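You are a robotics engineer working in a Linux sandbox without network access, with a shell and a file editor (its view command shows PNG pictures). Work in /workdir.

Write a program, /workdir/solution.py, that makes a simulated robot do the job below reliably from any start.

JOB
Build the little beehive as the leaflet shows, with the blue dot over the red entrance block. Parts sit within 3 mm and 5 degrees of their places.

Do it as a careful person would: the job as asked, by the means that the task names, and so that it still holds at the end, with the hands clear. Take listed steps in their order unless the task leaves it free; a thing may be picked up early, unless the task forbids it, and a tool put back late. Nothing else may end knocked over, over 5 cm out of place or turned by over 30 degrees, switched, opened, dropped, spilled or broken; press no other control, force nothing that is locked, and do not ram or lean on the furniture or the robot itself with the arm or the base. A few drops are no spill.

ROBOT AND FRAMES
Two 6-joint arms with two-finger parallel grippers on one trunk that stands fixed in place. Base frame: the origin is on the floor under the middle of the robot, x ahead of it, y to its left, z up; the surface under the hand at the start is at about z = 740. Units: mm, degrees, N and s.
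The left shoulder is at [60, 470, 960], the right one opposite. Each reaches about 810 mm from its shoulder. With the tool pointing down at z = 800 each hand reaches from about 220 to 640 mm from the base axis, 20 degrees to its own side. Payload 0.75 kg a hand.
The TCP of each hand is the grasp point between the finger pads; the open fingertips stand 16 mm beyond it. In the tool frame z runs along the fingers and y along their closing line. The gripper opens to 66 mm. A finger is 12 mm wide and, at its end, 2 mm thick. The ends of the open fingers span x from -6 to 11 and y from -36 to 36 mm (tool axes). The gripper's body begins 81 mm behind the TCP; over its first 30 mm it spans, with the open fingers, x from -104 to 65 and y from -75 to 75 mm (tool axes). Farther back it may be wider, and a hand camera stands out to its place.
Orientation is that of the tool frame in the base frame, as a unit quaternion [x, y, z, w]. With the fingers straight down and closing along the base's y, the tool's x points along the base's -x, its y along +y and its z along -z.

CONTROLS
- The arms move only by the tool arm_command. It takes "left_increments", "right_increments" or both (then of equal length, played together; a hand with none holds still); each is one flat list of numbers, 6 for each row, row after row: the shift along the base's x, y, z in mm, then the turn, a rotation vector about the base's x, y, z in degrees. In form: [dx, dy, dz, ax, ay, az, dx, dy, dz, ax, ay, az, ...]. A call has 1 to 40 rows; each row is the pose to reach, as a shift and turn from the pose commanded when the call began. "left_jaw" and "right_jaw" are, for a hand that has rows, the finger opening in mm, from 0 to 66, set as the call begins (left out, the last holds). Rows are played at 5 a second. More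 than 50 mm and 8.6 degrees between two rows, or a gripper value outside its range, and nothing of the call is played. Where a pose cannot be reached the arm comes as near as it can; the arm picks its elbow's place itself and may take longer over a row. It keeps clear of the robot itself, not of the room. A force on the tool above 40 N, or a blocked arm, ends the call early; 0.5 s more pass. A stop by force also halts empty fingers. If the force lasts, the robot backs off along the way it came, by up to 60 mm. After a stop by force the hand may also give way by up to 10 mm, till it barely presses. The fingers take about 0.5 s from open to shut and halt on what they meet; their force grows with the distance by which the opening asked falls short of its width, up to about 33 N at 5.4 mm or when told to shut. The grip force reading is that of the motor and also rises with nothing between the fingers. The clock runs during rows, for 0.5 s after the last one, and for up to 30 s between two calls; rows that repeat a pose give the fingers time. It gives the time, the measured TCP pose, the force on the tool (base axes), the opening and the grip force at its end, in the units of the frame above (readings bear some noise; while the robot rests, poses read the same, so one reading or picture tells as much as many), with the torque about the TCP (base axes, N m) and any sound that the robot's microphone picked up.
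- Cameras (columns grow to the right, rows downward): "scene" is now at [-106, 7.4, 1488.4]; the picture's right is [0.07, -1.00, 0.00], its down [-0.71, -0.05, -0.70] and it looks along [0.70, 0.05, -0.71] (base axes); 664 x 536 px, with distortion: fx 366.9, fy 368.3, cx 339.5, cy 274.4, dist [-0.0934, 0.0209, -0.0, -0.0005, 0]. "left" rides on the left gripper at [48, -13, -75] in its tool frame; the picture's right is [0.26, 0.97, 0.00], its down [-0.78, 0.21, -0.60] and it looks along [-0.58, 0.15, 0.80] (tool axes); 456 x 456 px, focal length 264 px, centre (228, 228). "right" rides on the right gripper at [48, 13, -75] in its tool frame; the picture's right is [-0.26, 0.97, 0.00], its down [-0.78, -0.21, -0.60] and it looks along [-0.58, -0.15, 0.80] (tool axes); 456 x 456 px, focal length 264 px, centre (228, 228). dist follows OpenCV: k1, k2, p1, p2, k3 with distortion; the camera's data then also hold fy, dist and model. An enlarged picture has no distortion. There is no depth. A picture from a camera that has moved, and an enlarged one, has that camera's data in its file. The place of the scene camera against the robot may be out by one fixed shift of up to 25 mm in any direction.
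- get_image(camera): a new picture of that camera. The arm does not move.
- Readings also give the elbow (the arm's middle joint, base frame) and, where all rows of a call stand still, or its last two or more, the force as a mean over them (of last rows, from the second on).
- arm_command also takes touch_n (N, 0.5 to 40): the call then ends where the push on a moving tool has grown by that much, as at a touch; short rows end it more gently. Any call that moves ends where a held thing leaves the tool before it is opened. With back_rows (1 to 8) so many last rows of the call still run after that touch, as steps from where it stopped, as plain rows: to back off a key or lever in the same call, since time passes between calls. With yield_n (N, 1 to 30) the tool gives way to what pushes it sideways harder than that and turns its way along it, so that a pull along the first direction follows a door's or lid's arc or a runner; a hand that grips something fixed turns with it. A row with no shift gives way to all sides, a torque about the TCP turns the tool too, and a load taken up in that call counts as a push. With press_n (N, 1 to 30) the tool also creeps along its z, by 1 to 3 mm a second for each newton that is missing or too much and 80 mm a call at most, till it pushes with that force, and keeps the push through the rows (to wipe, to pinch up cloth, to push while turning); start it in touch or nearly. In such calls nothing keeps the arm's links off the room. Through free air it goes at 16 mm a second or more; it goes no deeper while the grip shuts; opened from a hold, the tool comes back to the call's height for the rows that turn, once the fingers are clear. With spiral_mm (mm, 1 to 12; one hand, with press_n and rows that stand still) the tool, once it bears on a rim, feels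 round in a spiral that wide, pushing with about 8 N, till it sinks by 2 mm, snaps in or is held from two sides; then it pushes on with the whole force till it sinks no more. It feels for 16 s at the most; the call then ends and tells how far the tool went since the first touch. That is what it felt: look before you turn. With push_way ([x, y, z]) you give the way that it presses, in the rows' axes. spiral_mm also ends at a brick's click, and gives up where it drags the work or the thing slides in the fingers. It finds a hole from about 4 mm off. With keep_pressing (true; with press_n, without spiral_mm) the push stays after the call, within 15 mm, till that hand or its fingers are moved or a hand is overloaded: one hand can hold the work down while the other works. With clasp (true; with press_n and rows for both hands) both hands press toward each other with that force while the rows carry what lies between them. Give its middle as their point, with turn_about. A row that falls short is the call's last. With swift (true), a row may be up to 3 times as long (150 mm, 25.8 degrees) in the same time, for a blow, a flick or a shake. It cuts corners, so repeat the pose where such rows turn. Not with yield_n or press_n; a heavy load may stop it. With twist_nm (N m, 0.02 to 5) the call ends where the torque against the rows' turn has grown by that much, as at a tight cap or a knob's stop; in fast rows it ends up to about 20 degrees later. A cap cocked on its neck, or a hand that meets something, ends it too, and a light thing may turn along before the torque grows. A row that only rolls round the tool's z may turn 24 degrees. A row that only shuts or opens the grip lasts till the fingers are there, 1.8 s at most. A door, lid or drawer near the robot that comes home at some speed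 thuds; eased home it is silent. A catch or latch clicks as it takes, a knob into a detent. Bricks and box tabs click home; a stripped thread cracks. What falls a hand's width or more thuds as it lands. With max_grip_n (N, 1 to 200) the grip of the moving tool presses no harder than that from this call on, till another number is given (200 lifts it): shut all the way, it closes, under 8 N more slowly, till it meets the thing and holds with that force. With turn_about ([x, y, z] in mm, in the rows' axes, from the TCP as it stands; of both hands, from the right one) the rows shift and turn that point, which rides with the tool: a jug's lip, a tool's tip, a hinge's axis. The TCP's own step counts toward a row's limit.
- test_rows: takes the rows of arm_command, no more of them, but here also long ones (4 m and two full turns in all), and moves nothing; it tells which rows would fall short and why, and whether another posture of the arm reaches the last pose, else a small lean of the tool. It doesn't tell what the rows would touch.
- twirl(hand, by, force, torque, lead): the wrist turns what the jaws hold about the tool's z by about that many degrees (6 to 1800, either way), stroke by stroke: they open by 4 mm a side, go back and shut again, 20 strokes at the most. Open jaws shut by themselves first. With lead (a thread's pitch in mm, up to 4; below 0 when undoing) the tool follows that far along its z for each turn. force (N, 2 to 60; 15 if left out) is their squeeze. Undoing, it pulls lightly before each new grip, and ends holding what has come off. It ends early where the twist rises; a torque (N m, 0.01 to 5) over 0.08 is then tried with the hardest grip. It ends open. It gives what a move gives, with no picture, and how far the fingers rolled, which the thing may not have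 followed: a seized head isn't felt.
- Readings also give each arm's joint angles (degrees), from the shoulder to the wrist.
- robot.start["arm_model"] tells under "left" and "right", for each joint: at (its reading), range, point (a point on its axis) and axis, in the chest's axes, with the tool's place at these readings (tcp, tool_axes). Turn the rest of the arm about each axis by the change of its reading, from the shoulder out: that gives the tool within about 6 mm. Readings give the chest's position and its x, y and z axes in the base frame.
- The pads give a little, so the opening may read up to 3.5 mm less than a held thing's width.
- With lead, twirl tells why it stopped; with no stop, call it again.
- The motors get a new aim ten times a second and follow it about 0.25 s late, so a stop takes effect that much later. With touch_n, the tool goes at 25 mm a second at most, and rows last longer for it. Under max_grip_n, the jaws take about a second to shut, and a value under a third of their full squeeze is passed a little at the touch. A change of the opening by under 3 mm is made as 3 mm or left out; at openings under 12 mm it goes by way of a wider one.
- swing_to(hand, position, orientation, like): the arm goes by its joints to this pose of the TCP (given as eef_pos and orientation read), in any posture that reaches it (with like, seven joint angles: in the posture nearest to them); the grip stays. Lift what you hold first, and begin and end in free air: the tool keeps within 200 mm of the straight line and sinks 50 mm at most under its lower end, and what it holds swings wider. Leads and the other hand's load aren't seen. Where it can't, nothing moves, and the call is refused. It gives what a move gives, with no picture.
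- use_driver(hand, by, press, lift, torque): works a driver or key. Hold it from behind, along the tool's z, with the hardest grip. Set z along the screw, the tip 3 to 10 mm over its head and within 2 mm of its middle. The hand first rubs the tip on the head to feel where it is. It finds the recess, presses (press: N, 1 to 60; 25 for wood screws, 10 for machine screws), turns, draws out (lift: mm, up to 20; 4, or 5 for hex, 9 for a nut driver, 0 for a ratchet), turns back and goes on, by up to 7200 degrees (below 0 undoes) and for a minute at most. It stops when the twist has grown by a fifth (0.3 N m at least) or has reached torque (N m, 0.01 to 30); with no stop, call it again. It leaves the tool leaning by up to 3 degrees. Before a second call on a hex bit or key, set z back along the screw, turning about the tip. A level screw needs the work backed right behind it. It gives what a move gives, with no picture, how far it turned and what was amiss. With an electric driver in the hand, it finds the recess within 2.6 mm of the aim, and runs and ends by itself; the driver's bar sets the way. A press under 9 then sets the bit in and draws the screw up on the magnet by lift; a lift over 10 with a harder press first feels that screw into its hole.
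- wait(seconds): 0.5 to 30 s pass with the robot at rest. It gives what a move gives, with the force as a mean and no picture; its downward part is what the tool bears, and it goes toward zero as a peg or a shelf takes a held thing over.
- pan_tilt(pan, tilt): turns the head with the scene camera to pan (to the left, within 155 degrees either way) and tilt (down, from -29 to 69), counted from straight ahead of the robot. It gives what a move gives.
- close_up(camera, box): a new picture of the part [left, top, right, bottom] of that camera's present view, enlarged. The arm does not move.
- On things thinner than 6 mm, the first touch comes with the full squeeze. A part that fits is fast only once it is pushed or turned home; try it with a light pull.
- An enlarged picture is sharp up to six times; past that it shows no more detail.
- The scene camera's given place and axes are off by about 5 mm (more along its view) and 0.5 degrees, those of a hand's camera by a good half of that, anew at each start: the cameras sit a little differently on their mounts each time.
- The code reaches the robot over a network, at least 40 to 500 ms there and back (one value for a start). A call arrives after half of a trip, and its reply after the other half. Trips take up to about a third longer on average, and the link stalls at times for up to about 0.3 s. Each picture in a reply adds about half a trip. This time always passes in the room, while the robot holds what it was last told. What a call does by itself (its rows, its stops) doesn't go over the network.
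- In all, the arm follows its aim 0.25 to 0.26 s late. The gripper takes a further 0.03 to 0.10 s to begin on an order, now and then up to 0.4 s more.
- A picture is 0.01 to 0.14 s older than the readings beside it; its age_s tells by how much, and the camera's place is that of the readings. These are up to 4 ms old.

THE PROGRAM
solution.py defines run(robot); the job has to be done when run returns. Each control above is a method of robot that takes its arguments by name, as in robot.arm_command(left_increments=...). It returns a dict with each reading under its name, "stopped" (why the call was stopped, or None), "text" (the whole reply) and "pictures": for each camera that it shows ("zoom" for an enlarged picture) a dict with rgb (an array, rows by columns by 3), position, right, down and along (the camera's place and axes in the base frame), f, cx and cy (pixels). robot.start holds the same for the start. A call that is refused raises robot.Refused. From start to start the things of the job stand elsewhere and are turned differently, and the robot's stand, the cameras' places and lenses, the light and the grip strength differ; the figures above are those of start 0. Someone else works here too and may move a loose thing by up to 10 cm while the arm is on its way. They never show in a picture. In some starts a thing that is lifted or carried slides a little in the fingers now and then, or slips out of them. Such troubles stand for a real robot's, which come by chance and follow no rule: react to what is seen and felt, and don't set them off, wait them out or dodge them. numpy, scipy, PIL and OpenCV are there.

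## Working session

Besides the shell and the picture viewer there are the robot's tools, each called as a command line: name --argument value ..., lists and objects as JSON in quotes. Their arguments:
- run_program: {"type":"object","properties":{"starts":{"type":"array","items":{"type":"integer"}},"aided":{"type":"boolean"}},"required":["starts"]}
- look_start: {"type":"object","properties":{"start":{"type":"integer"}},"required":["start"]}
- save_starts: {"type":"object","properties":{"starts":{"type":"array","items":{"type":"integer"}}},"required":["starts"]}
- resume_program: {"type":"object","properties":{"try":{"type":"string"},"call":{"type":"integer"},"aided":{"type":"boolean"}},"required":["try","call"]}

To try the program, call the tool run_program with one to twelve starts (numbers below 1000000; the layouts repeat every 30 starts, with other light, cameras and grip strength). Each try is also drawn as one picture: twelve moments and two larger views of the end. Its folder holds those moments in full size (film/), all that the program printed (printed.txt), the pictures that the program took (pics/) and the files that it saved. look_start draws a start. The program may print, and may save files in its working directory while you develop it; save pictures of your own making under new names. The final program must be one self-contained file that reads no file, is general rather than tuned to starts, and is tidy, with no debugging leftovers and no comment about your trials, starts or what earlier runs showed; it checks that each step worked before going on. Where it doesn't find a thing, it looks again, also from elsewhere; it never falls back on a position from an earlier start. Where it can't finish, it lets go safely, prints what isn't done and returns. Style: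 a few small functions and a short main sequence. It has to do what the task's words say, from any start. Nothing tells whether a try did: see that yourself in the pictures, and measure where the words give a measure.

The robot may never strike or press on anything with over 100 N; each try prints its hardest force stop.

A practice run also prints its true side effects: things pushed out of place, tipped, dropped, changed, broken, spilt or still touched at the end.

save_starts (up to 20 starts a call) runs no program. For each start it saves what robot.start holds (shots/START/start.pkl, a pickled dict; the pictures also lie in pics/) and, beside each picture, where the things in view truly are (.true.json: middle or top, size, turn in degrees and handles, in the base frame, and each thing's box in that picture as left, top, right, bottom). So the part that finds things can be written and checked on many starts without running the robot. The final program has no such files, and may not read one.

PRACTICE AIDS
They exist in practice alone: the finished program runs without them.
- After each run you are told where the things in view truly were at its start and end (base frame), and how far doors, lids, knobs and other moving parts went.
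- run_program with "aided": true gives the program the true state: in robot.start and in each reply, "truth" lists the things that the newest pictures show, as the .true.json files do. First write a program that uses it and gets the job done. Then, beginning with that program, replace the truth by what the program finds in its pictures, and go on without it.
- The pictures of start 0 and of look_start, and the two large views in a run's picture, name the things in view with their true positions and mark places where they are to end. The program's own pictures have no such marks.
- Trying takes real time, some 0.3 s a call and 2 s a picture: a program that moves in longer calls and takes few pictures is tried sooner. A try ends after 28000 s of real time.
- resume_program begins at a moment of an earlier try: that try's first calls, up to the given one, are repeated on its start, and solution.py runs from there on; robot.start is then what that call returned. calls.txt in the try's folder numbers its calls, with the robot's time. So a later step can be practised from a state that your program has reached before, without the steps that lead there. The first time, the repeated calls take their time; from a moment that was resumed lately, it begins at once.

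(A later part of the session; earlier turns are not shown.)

```bash
cd /workdir && ls -la . src && wc -l src/*
```

```text
.:
total 160
drwxr-xr-x  8 agent agent  4096 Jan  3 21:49 .
drwxr-xr-x 22 root  root   4096 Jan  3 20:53 ..
-rw-r--r--  1 agent agent 36932 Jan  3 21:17 ba_cams.pkl
-rw-r--r--  1 agent agent  1058 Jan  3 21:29 col.py
-rw-r--r--  1 agent agent  4874 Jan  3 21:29 dev.py
-rw-r--r--  1 agent agent  1897 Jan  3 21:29 dv.py
-rw-r--r--  1 agent agent 29506 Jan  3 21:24 kin1.pkl
-rw-r--r--  1 agent agent   746 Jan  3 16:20 lay.py
-rw-r--r--  1 agent agent   309 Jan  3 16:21 mont.py
-rw-r--r--  1 agent agent  1798 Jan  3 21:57 o1.txt
-rw-r--r--  1 agent agent  1993 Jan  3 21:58 o2.txt
drwxr-xr-x  3 agent agent  4096 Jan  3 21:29 old
drwxr-xr-x  2 agent agent  4096 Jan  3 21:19 pics
drwxr-xr-x 11 agent agent  4096 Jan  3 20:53 runs
drwxr-xr-x 32 agent agent  4096 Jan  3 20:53 shots
-rw-r--r--  1 agent agent  6242 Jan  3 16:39 solution.py
drwxr-xr-x  2 agent agent  4096 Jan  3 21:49 src
drwxr-xr-x  3 agent agent  4096 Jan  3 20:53 start0
-rw-r--r--  1 agent agent   911 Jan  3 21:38 tfind.py
-rw-r--r--  1 agent agent   389 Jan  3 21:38 tl.py
-rw-r--r--  1 agent agent  1589 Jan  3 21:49 tplan.py

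src:
total 88
drwxr-xr-x 2 agent agent  4096 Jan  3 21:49 .
drwxr-xr-x 8 agent agent  4096 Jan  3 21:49 ..
-rw-r--r-- 1 agent agent  2373 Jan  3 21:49 a_geom.py
-rw-r--r-- 1 agent agent  9650 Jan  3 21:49 b_shape.py
-rw-r--r-- 1 agent agent  3220 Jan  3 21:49 c_world.py
-rw-r--r-- 1 agent agent 11391 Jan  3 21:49 d_vision.py
-rw-r--r-- 1 agent agent  9611 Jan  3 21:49 e_arm.py
-rw-r--r-- 1 agent agent  5405 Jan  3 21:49 f_find.py
-rw-r--r-- 1 agent agent  9311 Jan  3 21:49 g_plan.py
-rw-r--r-- 1 agent agent 10741 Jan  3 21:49 h_skill.py
-rw-r--r-- 1 agent agent  2026 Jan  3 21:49 i_main.py
   92 src/a_geom.py
  165 src/b_shape.py
   77 src/c_world.py
  214 src/d_vision.py
  177 src/e_arm.py
  103 src/f_find.py
  176 src/g_plan.py
  261 src/h_skill.py
   49 src/i_main.py
 1314 total
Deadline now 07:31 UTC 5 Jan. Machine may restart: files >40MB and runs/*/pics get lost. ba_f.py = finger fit
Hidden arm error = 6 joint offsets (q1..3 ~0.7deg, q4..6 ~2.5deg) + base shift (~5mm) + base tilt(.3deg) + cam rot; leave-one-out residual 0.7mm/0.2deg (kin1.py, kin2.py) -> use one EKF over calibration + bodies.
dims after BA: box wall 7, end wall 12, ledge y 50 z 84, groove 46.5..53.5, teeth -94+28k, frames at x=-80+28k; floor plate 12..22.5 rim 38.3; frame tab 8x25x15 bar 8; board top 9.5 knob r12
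```

```bash
cd /workdir && cat src/a_*.py src/b_*.py src/c_*.py
```

```text
"""Builds the little beehive.

Every part has a solid model whose edges are fitted to the pictures of the three cameras. One filter
keeps the places of the parts together with the errors of the arms and cameras. Grasps, hand-overs
and paths are planned in that model, and a part is steered home by its fitted place against the hive.
"""
from collections import namedtuple
from itertools import combinations, product

import cv2
import numpy as np
from scipy.linalg import block_diag
from scipy.spatial import ConvexHull
from scipy.spatial.transform import Rotation

inv, norm = np.linalg.inv, np.linalg.norm
RNG = np.random.default_rng(0)
TABLE_Z = 740.0


class Trouble(Exception):
    """A step did not work out."""


# ---------------------------------------------------------------- poses (4 x 4, mm and degrees)

def pose(shift=(0, 0, 0), turn=(0, 0, 0)):
    T = np.eye(4)
    T[:3, :3] = cv2.Rodrigues(np.radians(np.asarray(turn, float)))[0]
    T[:3, 3] = shift
    return T


def move(x=0, y=0, z=0):
    return pose((x, y, z))


def rx(angle):
    return pose(turn=(angle, 0, 0))


def ry(angle):
    return pose(turn=(0, angle, 0))


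def rz(angle):
    return pose(turn=(0, 0, angle))


def apply(T, points):
    return np.asarray(points, float) @ T[:3, :3].T + T[:3, 3]


def twist(T):
    """Shift and rotation vector of a pose."""
    return np.r_[T[:3, 3], Rotation.from_matrix(T[:3, :3]).as_rotvec(degrees=True)]


def adjoint(T):
    """Turns a small motion in the frame T into the same motion in the outer frame."""
    A = np.zeros((6, 6))
    A[:3, :3] = A[3:, 3:] = T[:3, :3]
    A[:3, 3:] = np.radians(np.cross(T[:3, 3], T[:3, :3].T).T)
    return A


def gap(A, B):
    """Distance and angle between two poses."""
    t = twist(inv(A) @ B)
    return norm(t[:3]), norm(t[3:])


def between(A, B, share):
    t = twist(inv(A) @ B) * share
    return A @ pose(t[:3], t[3:])


def eased(length):
    """Shares of a way of this many steps, with a gentle start and end."""
    t = np.linspace(0, 1, int(1.4 * length) + 2)[1:]
    return t - 0.06 * np.sin(2 * np.pi * t)


def unit(v):
    return v / np.maximum(norm(v, axis=-1, keepdims=True), 1e-9)


def tool(point, heading, tilt):
    """A hand that points down, has its camera toward `heading` and leans its fingers that way by `tilt`."""
    return move(*point) @ rz(heading) @ ry(-tilt) @ rx(180)


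# ---------------------------------------------------------------- solid models

TABLE, WOOD, WHITE, RED, BLUE, GREEN, GREY, COMB, ROBOT = range(9)
COLOURS = np.log([(136, 108, 86), (233, 185, 132), (228, 216, 204), (187, 76, 66), (75, 113, 165),
                  (105, 135, 110), (113, 108, 102), (140, 108, 53), (69, 68, 69)])


class Shape:
    """A union of convex solids, each given as (material, corner points)."""

    def __init__(self, solids):
        faces, ends, sides, count = [], [], [], 0
        for _, points in solids:
            planes = ConvexHull(points).equations
            on = np.abs(points @ planes[:, :3].T + planes[:, 3]) < 1e-3
            first = np.unique(on, axis=1, return_index=True)[1]
            planes, on = planes[first], on[:, first]
            faces.append(planes)
            for i, j in combinations(range(len(points)), 2):
                if (on[i] & on[j]).sum() == 2:
                    ends.append((count + i, count + j))
                    sides.append(planes[on[i] & on[j], :3])
            count += len(points)
        most = max(map(len, faces))
        self.planes = np.array([np.resize(f, (most, 4)) for f in faces], np.float32)
        self.materials = np.array([m for m, _ in solids])
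        self.centres = np.array([(p.min(0) + p.max(0)) / 2 for _, p in solids])
        self.radii = np.array([norm(p.max(0) - p.min(0)) / 2 for _, p in solids])
        self.corners, self.ends = np.vstack([p for _, p in solids]), np.array(ends)
        self.edges, self.sides = self.corners[self.ends], np.array(sides)
        self.low, self.high = self.corners.min(0), self.corners.max(0)
        self.middle, self.radius = (self.low + self.high) / 2, norm(self.high - self.low) / 2
        self.points = np.vstack([self.corners, self.outline(np.clip(self.radius / 10, 4, 10))[0]])

    def cast(self, origin, rays):
        """Distance, surface normal and material where each ray first meets the shape."""
        distance, normal = np.full(len(rays), np.inf), np.zeros((len(rays), 3))
        material = np.zeros(len(rays), int)
        centres = self.centres - origin
        ray, solid = np.nonzero((rays @ centres.T) ** 2 > (centres ** 2).sum(1) - self.radii ** 2)
        planes = self.planes[solid]
        slope = np.einsum('nfk,nk->nf', planes[..., :3], rays[ray].astype(np.float32)) + 1e-9
        t = -(self.planes[..., :3] @ origin + self.planes[..., 3])[solid] / slope
        enter = np.where(slope < 0, t, -np.inf)
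        near = enter.max(1)
        hit = np.flatnonzero((near < np.where(slope > 0, t, np.inf).min(1)) & (near > 0))
        hit = hit[np.argsort(-near[hit])]
        distance[ray[hit]] = near[hit]
        normal[ray[hit]] = planes[hit, enter[hit].argmax(1), :3]
        material[ray[hit]] = self.materials[solid[hit]]
        return distance, normal, material

    def clearance(self, points):
        """A lower bound for the distance of each point from the shape."""
        flat = self.planes.reshape(-1, 4)
        heights = points.astype(np.float32) @ flat[:, :3].T + flat[:, 3]
        return heights.reshape(len(points), *self.planes.shape[:2]).max(2).min(1)

    def outline(self, step):
        """Points along all edges, and the edge that each lies on."""
        counts = np.ceil(norm(self.edges[:, 1] - self.edges[:, 0], axis=1) / step).astype(int)
        edge = np.repeat(np.arange(len(counts)), counts)
        share = (np.arange(len(edge)) - np.repeat(np.cumsum(counts) - counts, counts) + 0.5) / counts[edge]
        start, end = self.edges[edge, 0], self.edges[edge, 1]
        return start + share[:, None] * (end - start), edge


def cuboid(material, xs, ys, zs):
    """A single number stands for the span from minus to plus that number."""
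    spans = [(-s, s) if np.isscalar(s) else s for s in (xs, ys, zs)]
    return material, np.array(list(product(*spans)), float)


def prism(material, axis, span, profile):
    """A profile in the other two axes, drawn out over a span along the given axis."""
    return material, np.array([np.insert(np.array(p, float), axis, s) for s in span for p in profile])


def mirrored(axis, *solids):
    flip = np.where(np.arange(3) == axis, -1, 1)
    return list(solids) + [(material, points * flip) for material, points in solids]


def circle(radius, count, height=0):
    return [(radius * np.cos(a), height + radius * np.sin(a)) for a in np.arange(count) * 2 * np.pi / count]


def corner_guide(axis, at, span):
    return [prism(GREY, 1 - axis, span, [(at, 22.5), (at + 1, 22.5), (at, 45.3), (at + 1, 45.3)]),
            prism(GREY, 1 - axis, span, [(at, 45.3), (at + 1, 45.3), (at + 4.4, 52.3), (at + 5.4, 51.3)])]


def tooth(x):
    end = min(x + 2.8, 46.5)
    return prism(WOOD, 1, (50.1, 57.8), [(x - 2.8, 84.2), (end, 84.2), (x - 2.8, 87.5), (end, 87.5), (x, 92)])


FINGER = [(ROBOT, np.array([*product((-1.5, 8.4), (0, 1.65), [16]), (19.5, 6.05, -41.4), (20.7, 25.4, -42.4),
                            (-26.9, 6.76, -58.4), (-16.4, 27, -58.4)]))]
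KNUCKLE = [cuboid(ROBOT, (-30, 28), (5, 27), (-62, -45)), cuboid(ROBOT, (-26, 23), (7, 32), (-81, -62))]

SHAPES = {name: Shape(solids) for name, solids in {
    'floor': [cuboid(WOOD, 116, (-95, 74), (12, 22.5)), cuboid(WOOD, 107, (50.1, 65), (22.5, 38.2)),
              cuboid(WOOD, 31, (-49, -47.3), (22.5, 26)), cuboid(WOOD, 31, (-67.7, -66), (22.5, 26)),
              *mirrored(0, cuboid(WOOD, (31, 107), (-65, -50.1), (22.5, 38.2)),
                        cuboid(WOOD, (95.1, 107), 50.1, (22.5, 38.2)),
                        *mirrored(1, *corner_guide(0, 107.6, (41, 65.6)), *corner_guide(1, 65.6, (83, 107.6))))],
    'block': [cuboid(RED, 30, 7.5, (8, 15.5)), *mirrored(0, cuboid(RED, (10, 30), 7.5, (0, 8)))],
    'box': [*mirrored(0, cuboid(WHITE, (95, 107), 57.8, (0, 110))), prism(BLUE, 1, (-65.4, -65), circle(21.7, 12, 45.3)),
            *mirrored(1, cuboid(WHITE, 107, (57.8, 65), (0, 110)), cuboid(WOOD, (-95, 46.5), (50.1, 57.8), (0, 84.2)),
                      cuboid(WOOD, (53.5, 95), (50.1, 57.8), (0, 84.2)), *map(tooth, range(-94, 47, 28)))],
    'screen': [cuboid(GREY, 2.5, 57, (16, 123)), cuboid(GREY, 2.5, 49, (0, 16)), cuboid(WHITE, 2.6, 45.3, (25.5, 108.4))],
    'feeder': [*mirrored(0, cuboid(BLUE, (15, 18), 48, (0, 114))), *mirrored(1, cuboid(BLUE, 15, (45, 48), (0, 114))),
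               cuboid(BLUE, 15, 2, (0, 114)), cuboid(BLUE, 15, 45, (0, 3))],
    'frame': [cuboid(WOOD, 10, 56.5, (79, 87.2)), cuboid(WOOD, 3.9, 12.7, (87.2, 102)), cuboid(WOOD, 6, 40, (0, 6)),
              *mirrored(1, cuboid(WOOD, 6, (40, 45.7), (0, 79))), cuboid(COMB, 1.5, 40, (6, 79))],
    'board': [cuboid(WOOD, 107, 65, (4, 9.5)), cuboid(WOOD, 80, 40, (0, 4)), prism(WOOD, 2, (9.5, 28), circle(12.1, 12))],
    'roof': [cuboid(GREEN, 122.5, 8.2, (56, 76)),
             prism(WOOD, 0, (-115, 115), [(-73, 0), (73, 0), (73, 28), (0, 56), (-73, 28)]),
             *mirrored(1, prism(GREEN, 0, (-122.5, 122.5), [(0, 60.3), (83, 28.3), (82, 26), (0, 57.6)]))],
    'rack': [cuboid(GREY, 120, 60, (0, 12)), *[cuboid(GREY, (x + 7, x + 33), 60, (12, 30)) for x in range(-100, 21, 40)],
             *[cuboid(GREY, span, 60, (12, 30)) for span in ((-120, -107), (67, 96.5), (103.5, 120))]],
    'leaflet': [prism(WHITE, 0, (-210, 210), [(-96, 0), (39, 265), (96, 0)])],
    'trunk': [cuboid(ROBOT, (-150, 180), 590, (793, 833))],
    'shoulder': [cuboid(ROBOT, 70, 70, (-127, -45)), cuboid(ROBOT, 25, 50, (-45, 20))],
    'upper arm': [cuboid(ROBOT, 22, 48, (-25, 70)), cuboid(ROBOT, 16, 24, (70, 270)), cuboid(ROBOT, (-20, 82), 46, (270, 322))],
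    'forearm': [cuboid(ROBOT, (-15, 75), 46, 20), cuboid(ROBOT, (75, 198), 22, 17)],
    'cuff': [cuboid(ROBOT, (-102, 13), 27, 21), cuboid(ROBOT, (-102, -42), 22, (21, 37))],
    'wrist': [cuboid(ROBOT, (-12, 72), 26, (-18, 38))],
    'palm': [cuboid(ROBOT, (-28, 26), 75, (-104, -81)), cuboid(ROBOT, (-70, 28), 32, (-130, -100)),
             cuboid(ROBOT, (-112, -62), 25, (-150, -88)), cuboid(ROBOT, (30, 65), 26, (-96, -70))],
    'finger+': FINGER, 'finger-': mirrored(1, *FINGER)[1:], 'knuckle+': KNUCKLE, 'knuckle-': mirrored(1, *KNUCKLE)[2:],
}.items()}


def room(these, those, enough=30.0):
    """The least distance between two lists of (shape, pose), or `enough` where it is more."""
    least = enough
    for (a, A), (b, B) in product(these, those):
        if norm(apply(A, a.middle) - apply(B, b.middle)) < a.radius + b.radius + least:
            for first, second, T in ((a, b, inv(B) @ A), (b, a, inv(A) @ B)):
                p = apply(T, first.points)
                p = p[((p > second.low - max(least, 0)) & (p < second.high + max(least, 0))).all(1)]
                least = min(least, second.clearance(p).min(initial=least))
    return least


def headroom(these):
    """The height of the lowest corner of a list of (shape, pose) over the table."""
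    return min(apply(T, shape.corners)[:, 2].min() for shape, T in these) - TABLE_Z


def cast(solids, origin, rays):
    """Distance, normal and material of what each ray meets first in a list of (shape, pose), else of the table."""
    distance = (TABLE_Z - 3 - origin[2]) / np.minimum(rays[:, 2], -1e-3)
    normal, material = np.tile([0., 0., 1.], (len(rays), 1)), np.full(len(rays), TABLE)
    for shape, T in solids:
        centre = apply(T, shape.middle) - origin
        if ((rays @ centre) ** 2 > centre @ centre - shape.radius ** 2).any():
            d, n, m = shape.cast(apply(inv(T), origin), rays @ T[:3, :3])
            nearer = d < distance
            distance[nearer], normal[nearer], material[nearer] = d[nearer], n[nearer] @ T[:3, :3].T, m[nearer]
    return distance, normal, material


# ---------------------------------------------------------------- what is believed about the room

class Body:
    """Something with a pose, fixed to a parent body or to the room."""

    def __init__(self, name, local, parent):
        self.name, self.shape, self.local, self.parent, self.slot = name, SHAPES.get(name), local, parent, None

    @property
    def pose(self):
        return self.local if self.parent is None else self.parent.pose @ self.local

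    @property
    def middle(self):
        return apply(self.pose, self.shape.middle)

    def rides_on(self, other):
        return self is other or (self.parent is not None and self.parent.rides_on(other))


class World:
    """All bodies, and one covariance over the six coordinates of each body whose place is uncertain."""

    def __init__(self):
        self.solids, self.unsure, self.covariance = [], [], np.zeros((0, 0))

    def add(self, name, local=np.eye(4), parent=None, spread=None):
        body = Body(name, local, parent)
        if body.shape:
            self.solids.append(body)
        if spread is not None:
            body.slot = slice(len(self.covariance), len(self.covariance) + 6)
            self.covariance = block_diag(self.covariance, np.diag(np.square(spread)))
            self.unsure.append(body)
        return body

    def riders(self, body):
        return [b for b in self.solids if b.rides_on(body)]

    def others(self, *bodies):
        """Shape and pose of all that rides on none of these bodies."""
        return [(b.shape, b.pose) for b in self.solids if not any(map(b.rides_on, bodies))]

    def loosen(self, body, spread, frame=None):
        """Allow for a motion of the body; the spread is meant in `frame`, else upright about its middle."""
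        A = adjoint(inv(body.pose) @ (move(*body.middle) if frame is None else frame))
        self.covariance[body.slot, body.slot] += A @ np.diag(np.square(spread)) @ A.T

    def put(self, body, T, parent=None):
        """Give the body a new place and forget what was known about the old one."""
        body.parent, body.local = parent, T if parent is None else inv(parent.pose) @ T
        self.covariance[body.slot] = self.covariance[:, body.slot] = 0

    def fade(self, body, kept, spread):
        """Keep only a share of a body's small error, and let a new one of this spread take its place."""
        body.local = between(np.eye(4), body.local, kept)
        self.covariance[body.slot] *= kept
        self.covariance[:, body.slot] *= kept
        self.loosen(body, np.sqrt(1 - kept ** 2) * np.array(spread), body.pose)

    def motion(self, body):
        """How the body moves in the room with each uncertain coordinate."""
        M = np.zeros((6, len(self.covariance)))
        for link in self.unsure:
            if body.rides_on(link):
                M[:, link.slot] = adjoint(link.pose)
        return M

    def state(self):
        return [b.local for b in self.unsure], self.covariance.copy()

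    def restore(self, state, shift=0):
        self.covariance = state[1].copy()
        for body, local, c in zip(self.unsure, state[0], (shift + np.zeros(len(state[1]))).reshape(-1, 6)):
            body.local = local @ pose(c[:3], c[3:])
```

```bash
cd /workdir && cat src/d_*.py src/e_*.py
```

```text
# ---------------------------------------------------------------- fitting models to pictures

class View:
    """A picture together with the camera body that took it."""

    def __init__(self, picture, camera):
        self.rgb, self.camera, self.f = picture['rgb'], camera, picture['f']
        self.centre = np.array([picture['cx'], picture['cy']]) - 0.5
        self.size = np.array(self.rgb.shape[1::-1])
        self.smooth = cv2.GaussianBlur(self.rgb.astype(np.float32) + 20, (0, 0), 0.7)
        self.gradients = {}

    def project(self, points):
        p = apply(inv(self.camera.pose), points)
        depth = np.maximum(p[..., 2], 1)
        return self.centre + self.f * p[..., :2] / depth[..., None], depth

    def rays(self, pixels):
        return unit(np.c_[(pixels - self.centre) / self.f, np.ones(len(pixels))]) @ self.camera.pose[:3, :3].T

    def shows(self, pixels, margin=4):
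        return ((pixels > margin) & (pixels < self.size - 1 - margin)).all(-1)

    def gradient(self, scale):
        """Steps of colour to the right and downward at this scale, and their squared size."""
        if scale not in self.gradients:
            image = cv2.GaussianBlur(np.log(self.rgb.astype(np.float32) + 20), (0, 0), scale)
            gx, gy = (cv2.Sobel(image, -1, k, 1 - k, scale=0.3 * scale) for k in (1, 0))
            self.gradients = {scale: (gx, gy, (gx ** 2 + gy ** 2) @ np.ones(3, np.float32))}
        return self.gradients[scale]


def lookup(image, pixels):
    flat = pixels.reshape(len(pixels), -1, 2).astype(np.float32)
    values = cv2.remap(image, flat, None, cv2.INTER_LINEAR, borderMode=cv2.BORDER_REPLICATE)
    return values.reshape(pixels.shape[:-1] + image.shape[2:])


class Edges:
    """Points on those edges of a body that a view should show, with the change of colour across them."""

    def __init__(self, world, view, body):
        self.view, self.body = view, body
        T, eye, shape = body.pose, view.camera.pose[:3, 3], body.shape
        step = np.clip(7 * norm(body.middle - eye) / view.f, 1.5, 8)
        local, edge = shape.outline(step)
        pixels, depth = view.project(apply(T, local))
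        facing = np.einsum('nsk,nk->ns', shape.sides[edge], unit(apply(inv(T), eye) - local))
        crease = np.einsum('nk,nk->n', shape.sides[edge, 0], shape.sides[edge, 1]) < 0.8
        keep = view.shows(pixels) & (depth > 20) & (facing.max(1) > 0) & (crease | (facing.min(1) < 0))
        local, edge, pixels, depth = local[keep], edge[keep], pixels[keep], depth[keep]
        ahead = local + 0.1 * unit(shape.edges[edge, 1] - shape.edges[edge, 0])
        along = view.project(apply(T, ahead))[0] - pixels
        across = unit(along) @ [[0, 1], [-1, 0]]
        offsets = np.array([0, -1.5, 1.5, -4, 4])[:, None, None]
        rays = view.rays((pixels + offsets * across).reshape(-1, 2))
        distance, normal, material = (a.reshape(5, len(local), *a.shape[1:]) for a in cast(world.others(), eye, rays))
        reach = norm(apply(T, local) - eye, axis=1)
        hidden = distance[0] < reach - 0.7
        if shape.materials[0] != ROBOT:
            hidden |= ((material == ROBOT) & (distance < reach - 4)).any(0)
        flat = (material[1] == material[2]) & ((normal[1] * normal[2]).sum(1) > 0.95)
        keep = ~hidden & ~flat & (norm(along, axis=1) > 0.03 * view.f / depth)
        change = COLOURS[material[2]] - COLOURS[material[1]]
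        lit = np.where(change.mean(1) > 0, normal[2, :, 2], normal[1, :, 2]) > 0.6
        hue = change - change.mean(1, keepdims=True)
        sure = lit & (np.abs(change.mean(1)) > 0.4)
        change = np.where(sure[:, None], change, hue * (norm(hue, axis=1, keepdims=True) > 0.38))
        self.local, self.edge, self.across = local[keep], edge[keep], across[keep]
        self.change = unit(change[keep]).astype(np.float32)
        self.plain = norm(change[keep], axis=1) == 0
        self.faint, self.beside = (material[1] == material[2])[keep], material[3:, keep]
        self.scale = view.f / depth[keep]

    def __len__(self):
        return len(self.local)

    def pixels(self):
        return self.view.project(apply(self.body.pose, self.local))[0]

    def slopes(self, world, root):
        """How the pixels move with each column of `root`, a motion of the uncertain coordinates."""
        camera, points = self.view.camera.pose, apply(self.body.pose, self.local)
        p = apply(inv(camera), points)
        shifting = (np.eye(2, 3) - (p[:, :2] / p[:, 2:])[..., None] * [0, 0, 1]) @ camera[:3, :3].T
        shifting *= self.view.f / p[:, 2, None, None]
        turning = np.radians(np.cross(points[:, None], shifting))
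        return np.dstack([shifting, turning]) @ ((world.motion(self.body) - world.motion(self.view.camera)) @ root)

    def strength(self, steps, index=slice(None)):
        """How well steps of colour (point, ..., 3) across the edges agree with the expected ones."""
        spread = (slice(None),) + (None,) * (steps.ndim - 2)
        signed = np.einsum('n...k,nk->n...', steps, self.change[index])
        return np.where(self.plain[index][spread], np.sqrt(np.einsum('...k,...k', steps, steps)), signed)

    def measure(self, reach):
        """Offset of the most likely edge in the picture from each point, and how clear that edge is."""
        offsets = np.arange(-reach - 2, reach + 2.1, 0.5)
        line = self.pixels()[:, None] + offsets[:, None] * self.across[:, None]
        along = (self.across @ [[0, 1], [-1, 0]])[:, None]
        profile = sum(lookup(self.view.smooth, line + k * along) for k in (-2, 0, 2)) / 3
        s = self.strength((profile[:, 4:] - profile[:, :-4]) / profile.mean(1, keepdims=True))
        peak = (s[:, 1:-1] >= s[:, :-2]) & (s[:, 1:-1] > s[:, 2:])
        clear = np.maximum(s[:, 1:-1], 0) ** 2
        clear = peak * clear / (clear + np.where(self.faint, 0.05, 0.2)[:, None] ** 2)
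        best = (clear * np.exp(-0.7 * (offsets[3:-3] / reach) ** 2)).argmax(1)
        row = np.arange(len(best))
        a, b, c = s[row, best], s[row, best + 1], s[row, best + 2]
        fine = np.clip((c - a) / (2 * (2 * b - a - c) + 1e-9), -0.5, 0.5)
        return offsets[3:-3][best] + 0.5 * fine, clear[row, best]


def agreement(e, index, offsets, stride):
    """How well the picture shows each edge point at each pixel offset, from 0 to 1."""
    image = e.view.gradient(max(1.0, 0.55 * stride))
    where = e.pixels()[index, None, None] + offsets
    gx, gy = lookup(image[0], where), lookup(image[1], where)
    across = e.across[index, None, None].astype(np.float32)
    s = np.maximum(e.strength(gx * across[..., :1] + gy * across[..., 1:], index), 0)
    noise = np.where(e.faint[index], 0.06, 0.25)[:, None, None]
    share = s ** 2 / (lookup(image[2], where) + noise ** 2)
    return np.where(e.view.shows(where, 1), share ** 2, 0.1) * np.where(e.plain[index], 0.6, 1)[:, None, None]


def search(world, edges, root, count=280, half=20):
    """Coarse fit: a swarm of guesses, in units of the columns of `root`, climbs to the best agreement."""
    shares = np.sqrt([len(e) for e in edges])
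    grid = np.stack(np.meshgrid(*[np.arange(-half, half + 1)] * 2), -1)
    maps, slopes, weights = [], [], []
    for e, share in zip(edges, shares / shares.sum()):
        index = RNG.permutation(len(e))[:int(share * count) + 1]
        J = e.slopes(world, root)[index]
        stride = np.clip(np.round(2.8 * np.median(norm(J, axis=2).max(1)) / half), 1, 9)
        maps.append(agreement(e, index, grid * stride, stride))
        slopes.append(J / stride)
        weights.append(np.full(len(index), share / len(index)))
    maps, J, weights = np.vstack(maps).astype(np.float32), np.vstack(slopes), np.hstack(weights)
    _, sizes, ways = np.linalg.svd(J.reshape(2 * len(J), -1) / np.sqrt(len(J)), full_matrices=False)
    telling = sizes >= min(0.5, sizes[0])
    sizes, ways = sizes[telling], ways[telling]
    J = (J @ ways.T).transpose(1, 2, 0).astype(np.float32)
    size = 2 * half + 1

    def score(guesses, field):
        u, v = (np.clip(guesses.astype(np.float32) @ j + half + 0.5, 0, size - 1).astype(np.int32) for j in J)
        return field[np.arange(len(maps)) * size ** 2 + v * size + u] @ weights - 0.006 * (guesses ** 2).sum(1)

    swarm = np.linspace(0, 1, 3000)[:, None] ** 0.2 * 1.3 * RNG.standard_normal((3000, len(sizes)))
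    for width, kept in ((3, 60), (2, 30), (1, 12), (0.5, 4)):
        widened = cv2.dilate(maps.reshape(-1, size), np.ones((3, 3) if width > 1 else (1, 1)))
        field = cv2.GaussianBlur(widened, (0, 0), 0.6 * width).ravel()
        values = score(swarm, field)
        order = np.argsort(-values)[:kept]
        swarm, values = swarm[order], values[order]
        stride = 1 / np.sqrt(len(sizes) * (sizes / width) ** 2 + 9)
        for _ in range(8):
            tries = swarm[:, None] + RNG.standard_normal((kept, 480 // kept, len(sizes))) * stride
            scores = score(tries.reshape(-1, len(sizes)), field).reshape(kept, -1)
            better = scores.max(1) > values
            swarm[better], values[better] = tries[better, scores.argmax(1)[better]], scores.max(1)[better]
    return swarm[values.argmax()] @ ways


def refine(world, edges, root, away, reach):
    """One robust least-squares step onto the picture's edges, and the stiffness of the result."""
    offset, clear = np.hstack([e.measure(reach) for e in edges])
    J = np.vstack([np.einsum('np,npk->nk', e.across, e.slopes(world, root)) for e in edges])
    noise = np.hstack([np.hypot(0.4, 0.25 * e.scale) for e in edges])
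    crowd = np.hstack([1 + np.bincount(e.edge)[e.edge] / 2 for e in edges])
    step = np.zeros(len(away))
    for width in (reach / 2, reach / 4, 0, 0):
        miss = (offset - J @ step) / np.maximum(width, 1.5 * noise)
        weight = clear / (1 + miss ** 2) ** 2 / noise ** 2 / crowd
        stiffness = J.T @ (J * weight[:, None]) + np.eye(len(away))
        step = np.linalg.solve(stiffness, J.T @ (weight * offset) - away)
    return step, stiffness


def edges_of(world, views, bodies):
    found = [Edges(world, view, body) for view in views for body in bodies]
    return [e for e in found if len(e) >= 8]


def support(edges):
    """The share of the edge points that the pictures bear out; faint edges count less."""
    borne, total = 0, 3
    for e in edges:
        offset, clear = e.measure(3)
        weight = np.where(e.faint, 0.3, 1)
        borne += weight @ (clear * np.exp(-0.5 * (offset / np.hypot(0.9, 0.45 * e.scale)) ** 2))
        total += weight.sum()
    return borne / total


def fit(world, views, bodies):
    """Move all that is uncertain so that these bodies match the views. Gives their support."""
    state = world.state()
    variances, ways = np.linalg.eigh(world.covariance)
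    root = (ways * np.sqrt(np.abs(variances)))[:, variances > 1e-7]
    away, stiffness = np.zeros(root.shape[1]), np.eye(root.shape[1])
    edges = edges_of(world, views, bodies)
    for scale in (1, 0.3):
        if edges:
            away += scale * search(world, edges, scale * root)
            world.restore(state, root @ away)
            edges = edges_of(world, views, bodies)
    for reach in (7, 5, 3) if edges else ():
        step, stiffness = refine(world, edges, root, away, reach)
        away += step
        world.restore(state, root @ away)
    world.covariance = root @ inv(stiffness) @ root.T
    return support(edges)


# ---------------------------------------------------------------- cameras and arms

class Camera:
    def __init__(self, robot, name, body):
        self.robot, self.name, self.body = robot, name, body
        self.whole = View(robot.start['pictures'][name], body)
        self.bend = np.array(robot.start['pictures'][name].get('dist', (0, 0))[:2])

    def view(self, points=None, margin=25):
        """A new picture, enlarged to these points; None where they lie outside of it."""
        whole, middle, share = self.whole, self.whole.size / 2, 1
        if points is not None:
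            pixels, depth = whole.project(points)
            r2 = np.minimum(((pixels - whole.centre) ** 2).sum(1, keepdims=True) / whole.f ** 2, 2)
            pixels = whole.centre + (pixels - whole.centre) * (1 + self.bend[0] * r2 + self.bend[1] * r2 ** 2)
            seen = whole.shows(pixels) & (depth > 20)
            if not seen.any():
                return None
            rim = (margin * whole.f / depth)[seen, None]
            low, high = (pixels[seen] - rim).min(0), (pixels[seen] + rim).max(0)
            middle, share = (low + high) / 2, np.clip(((high - low) / whole.size).max(), 1 / 6, 1)
        size = np.round(share * whole.size)
        corner = np.clip(np.round(middle - size / 2), 0, whole.size - size)
        reply = self.robot.close_up(camera=self.name, box=[int(n) for n in (*corner, *corner + size)])
        return View(reply['pictures']['zoom'], self.body)


Link = namedtuple('Link', 'name mount axis limits error')
LINKS = [Link('shoulder', move(), (0, 0, 1), (-150, 150), 1.0), Link('upper arm', move(), (0, 1, 0), (-70, 66), 0.6),
         Link('forearm', move(60, 0, 300) @ ry(-90), (0, 1, 0), (28, 160), 0.7),
         Link('cuff', move(300), (1, 0, 0), (-150, 150), 2.5), Link('wrist', move(), (0, 1, 0), (18, 121), 1.8),
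         Link('palm', move(199.8) @ ry(90), (0, 0, 1), (-170, 170), 2.8)]
AXES, LIMITS = np.array([k.axis for k in LINKS]), np.array([k.limits for k in LINKS])
CAMERA_MOUNTS = {'left': pose((48.58, -12.22, -74.89), (-31.136, -23.987, 72.418)),
                 'right': pose((47.95, 13.60, -74.32), (-25.702, -33.395, 100.821))}
WIDE = 66


def link_poses(base, angles):
    poses = [base]
    for link, turn in zip(LINKS, AXES * angles[:, None]):
        poses.append(poses[-1] @ link.mount @ pose(turn=turn))
    return poses[1:]


def angles_for(base, T):
    """The joint angles that give the tool this pose; the arm is stretched where it is too far."""
    T = inv(base) @ T
    wrist = T[:3, 3] - 199.8 * T[:3, 2]
    span, upper = norm(wrist), np.hypot(60, 300)
    heading, slope = np.degrees([np.arctan2(wrist[1], wrist[0]), np.arcsin(wrist[2] / span)])
    rise, fall = (np.degrees(np.arccos(min(1, (a * a + span * span - b * b) / (2 * a * span))))
                  for a, b in ((upper, 300), (300, upper)))
    second = np.degrees(np.arctan2(300, 60)) - slope - rise
    M = (ry(slope - fall) @ rz(-heading) @ T @ ry(-90))[:3, :3]
    hand = np.arctan2(M[1, 0], -M[2, 0]), np.arccos(np.clip(M[0, 0], -1, 1)), np.arctan2(M[0, 1], M[0, 2])
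    return np.r_[heading, second, 90 - second - slope + fall, np.degrees(hand)]


def fingers_at(T, opening):
    return [(SHAPES[name + side], T @ move(y=sign * opening / 2))
            for name in ('finger', 'knuckle') for side, sign in (('+', 1), ('-', -1))]


class Reach:
    """An arm's geometry as it is now believed to be, for trying out postures."""

    def __init__(self, arm):
        self.arm, self.base, self.rest_error = arm, arm.base.local, arm.hand.local
        self.errors = np.array([twist(inv(link.mount @ pose(turn=turn)) @ body.local)[3:] @ link.axis
                                for link, body, turn in zip(LINKS, arm.links, AXES * arm.angles[:, None])])

    def angles(self, T):
        return angles_for(self.base, T @ inv(self.rest_error)) - self.errors

    def pose(self, angles):
        return link_poses(self.base, angles + self.errors)[-1] @ self.rest_error

    def limbs(self, angles):
        return [(SHAPES[k.name], T) for k, T in zip(LINKS, link_poses(self.base, angles + self.errors))][2:]

    def solids(self, angles):
        T, load = self.pose(angles), self.arm.load
        return self.limbs(angles) + fingers_at(T, self.arm.opening) + ([(load.shape, T @ load.local)] if load else [])

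    def strain(self, *poses):
        """How awkward it is to go through these tool poses; infinite where the arm cannot."""
        angles = np.array([self.angles(T) for T in poses])
        spare = np.minimum(angles - LIMITS[:, 0], LIMITS[:, 1] - angles).min(0)
        if spare.min() < 0 or np.ptp(angles, axis=0).max() > 70:
            return np.inf
        return 2.5 * np.exp(-spare / (10, 5, 14, 15, 9, 5)).sum()


class Arm:
    """One arm. Its joint angles are always meant as the motors read them."""

    def __init__(self, robot, world, name):
        self.robot, self.world, self.name, self.side = robot, world, name, 1 if name == 'left' else -1
        self.nominal = move(60, 470 * self.side, 960)
        self.base = world.add('base', self.nominal, None, (4, 4, 2.5, 0.3, 0.3, 0))
        self.links = []
        for link in LINKS:
            parent = self.links[-1] if self.links else self.base
            self.links.append(world.add(link.name, link.mount, parent, np.r_[0, 0, 0, link.axis] * link.error))
        self.hand = world.add('hand', parent=self.links[-1], spread=np.zeros(6))
        self.fingers = [world.add(name, parent=self.hand) for name in ('finger+', 'finger-', 'knuckle+', 'knuckle-')]
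        self.camera = Camera(robot, name, world.add('eye', CAMERA_MOUNTS[name], self.hand, (2, 2, 3.5, 0.3, 0.3, 0.3)))
        self.rest = angles_for(self.nominal, tool((290, 520 * self.side, 1090), 180, 0))
        self.angles, self.command, self.way = np.zeros(6), self.rest, np.zeros(6)
        self.sag, self.friction = np.array([0, -1, -0.45, 0, 0, 0]), np.array([0.33, 0.55, 0.45, 0.15, 0.1, 0.3])
        self.load = None
        self.read(robot.start)

    def read(self, reply):
        turn = Rotation.from_quat(reply[self.name + '_orientation']).as_rotvec(degrees=True)
        angles = angles_for(self.nominal, pose(reply[self.name + '_eef_pos'], turn))
        for link, turn in zip(self.links, AXES * (angles - self.angles)[:, None]):
            link.local = link.local @ pose(turn=turn)
        self.world.fade(self.hand, np.exp(-norm(angles - self.angles) / 30 - 0.03), (0.5, 0.5, 0.5, 0.17, 0.17, 0.17))
        self.angles, self.opening = angles, reply[self.name + '_opening']
        for finger, (_, T) in zip(self.fingers, fingers_at(np.eye(4), self.opening)):
            finger.local = T

    def swing_to_rest(self):
        T = link_poses(self.nominal, self.rest)[-1]
        like = np.insert(self.rest * np.where([1, 0, 0, 1, 0, 1], -self.side, 1), 2, 0)
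        self.way, self.command = np.sign(self.rest - self.angles), self.rest
        self.read(self.robot.swing_to(hand=self.name, position=T[:3, 3].tolist(), like=like.tolist(),
                                      orientation=Rotation.from_matrix(T[:3, :3]).as_quat().tolist()))

    def send(self, commands, **options):
        for first in range(0, len(commands), 40):
            start, rows = link_poses(self.nominal, self.command)[-1], []
            for self.command in commands[first:first + 40]:
                T = link_poses(self.nominal, self.command)[-1]
                rows += [*(T - start)[:3, 3], *twist(T @ inv(start))[3:]]
            reply = self.robot.arm_command(**{self.name + '_increments': np.array(rows).tolist()}, **options)
            self.read(reply)
            if reply['stopped']:
                self.command = self.angles + self.sag
                raise Trouble(f'the {self.name} arm was stopped: {reply["stopped"]}')

    def play(self, path, free=True):
        """Follow a list of joint angles, leading each joint by its sag and its friction, learnt in free air."""
        before, old_way, commands = self.angles, self.way, []
        for last, angles in zip([before, *path], path):
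            self.way = np.where(np.abs(angles - last) > 0.01, np.sign(angles - last), self.way)
            commands.append(angles + self.sag + self.way * self.friction)
        self.send(commands + commands[-1:])
        if free:
            moved, late = np.abs(self.angles - before), path[-1] - self.angles
            turned = (moved > 0.06) & (self.way == -old_way) & (moved.max() < 3)
            learnt = np.clip(self.friction + 0.3 * turned * self.way * late, 0.02, 1.2) - self.friction
            self.friction, self.sag = self.friction + learnt, self.sag + late - self.way * learnt

    def line(self, T, step=10, free=True):
        reach, start = Reach(self), self.hand.pose
        distance, angle = gap(start, T)
        path = [reach.angles(between(start, T, share)) for share in eased(max(distance / step, angle / 2))]
        if np.abs(np.diff([self.angles, *path], axis=0)).max() > 12:
            raise Trouble(f'the {self.name} arm cannot go straight there')
        self.play(path, free)

    def settle(self, T, tolerance=0.5):
        """Nudge the joints until the tool has this pose."""
        for _ in range(7):
            distance, angle = gap(self.hand.pose, T)
            if distance < tolerance and angle < 0.7 * tolerance:
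                break
            missing = Reach(self).angles(T) - self.angles
            self.play([self.angles + missing * (np.abs(missing) > (0.02, 0.025, 0.03, 0.08, 0.06, 0.12))])

    def grip(self, jaw):
        self.send([self.command] * 3, **{self.name + '_jaw': float(jaw)})
```

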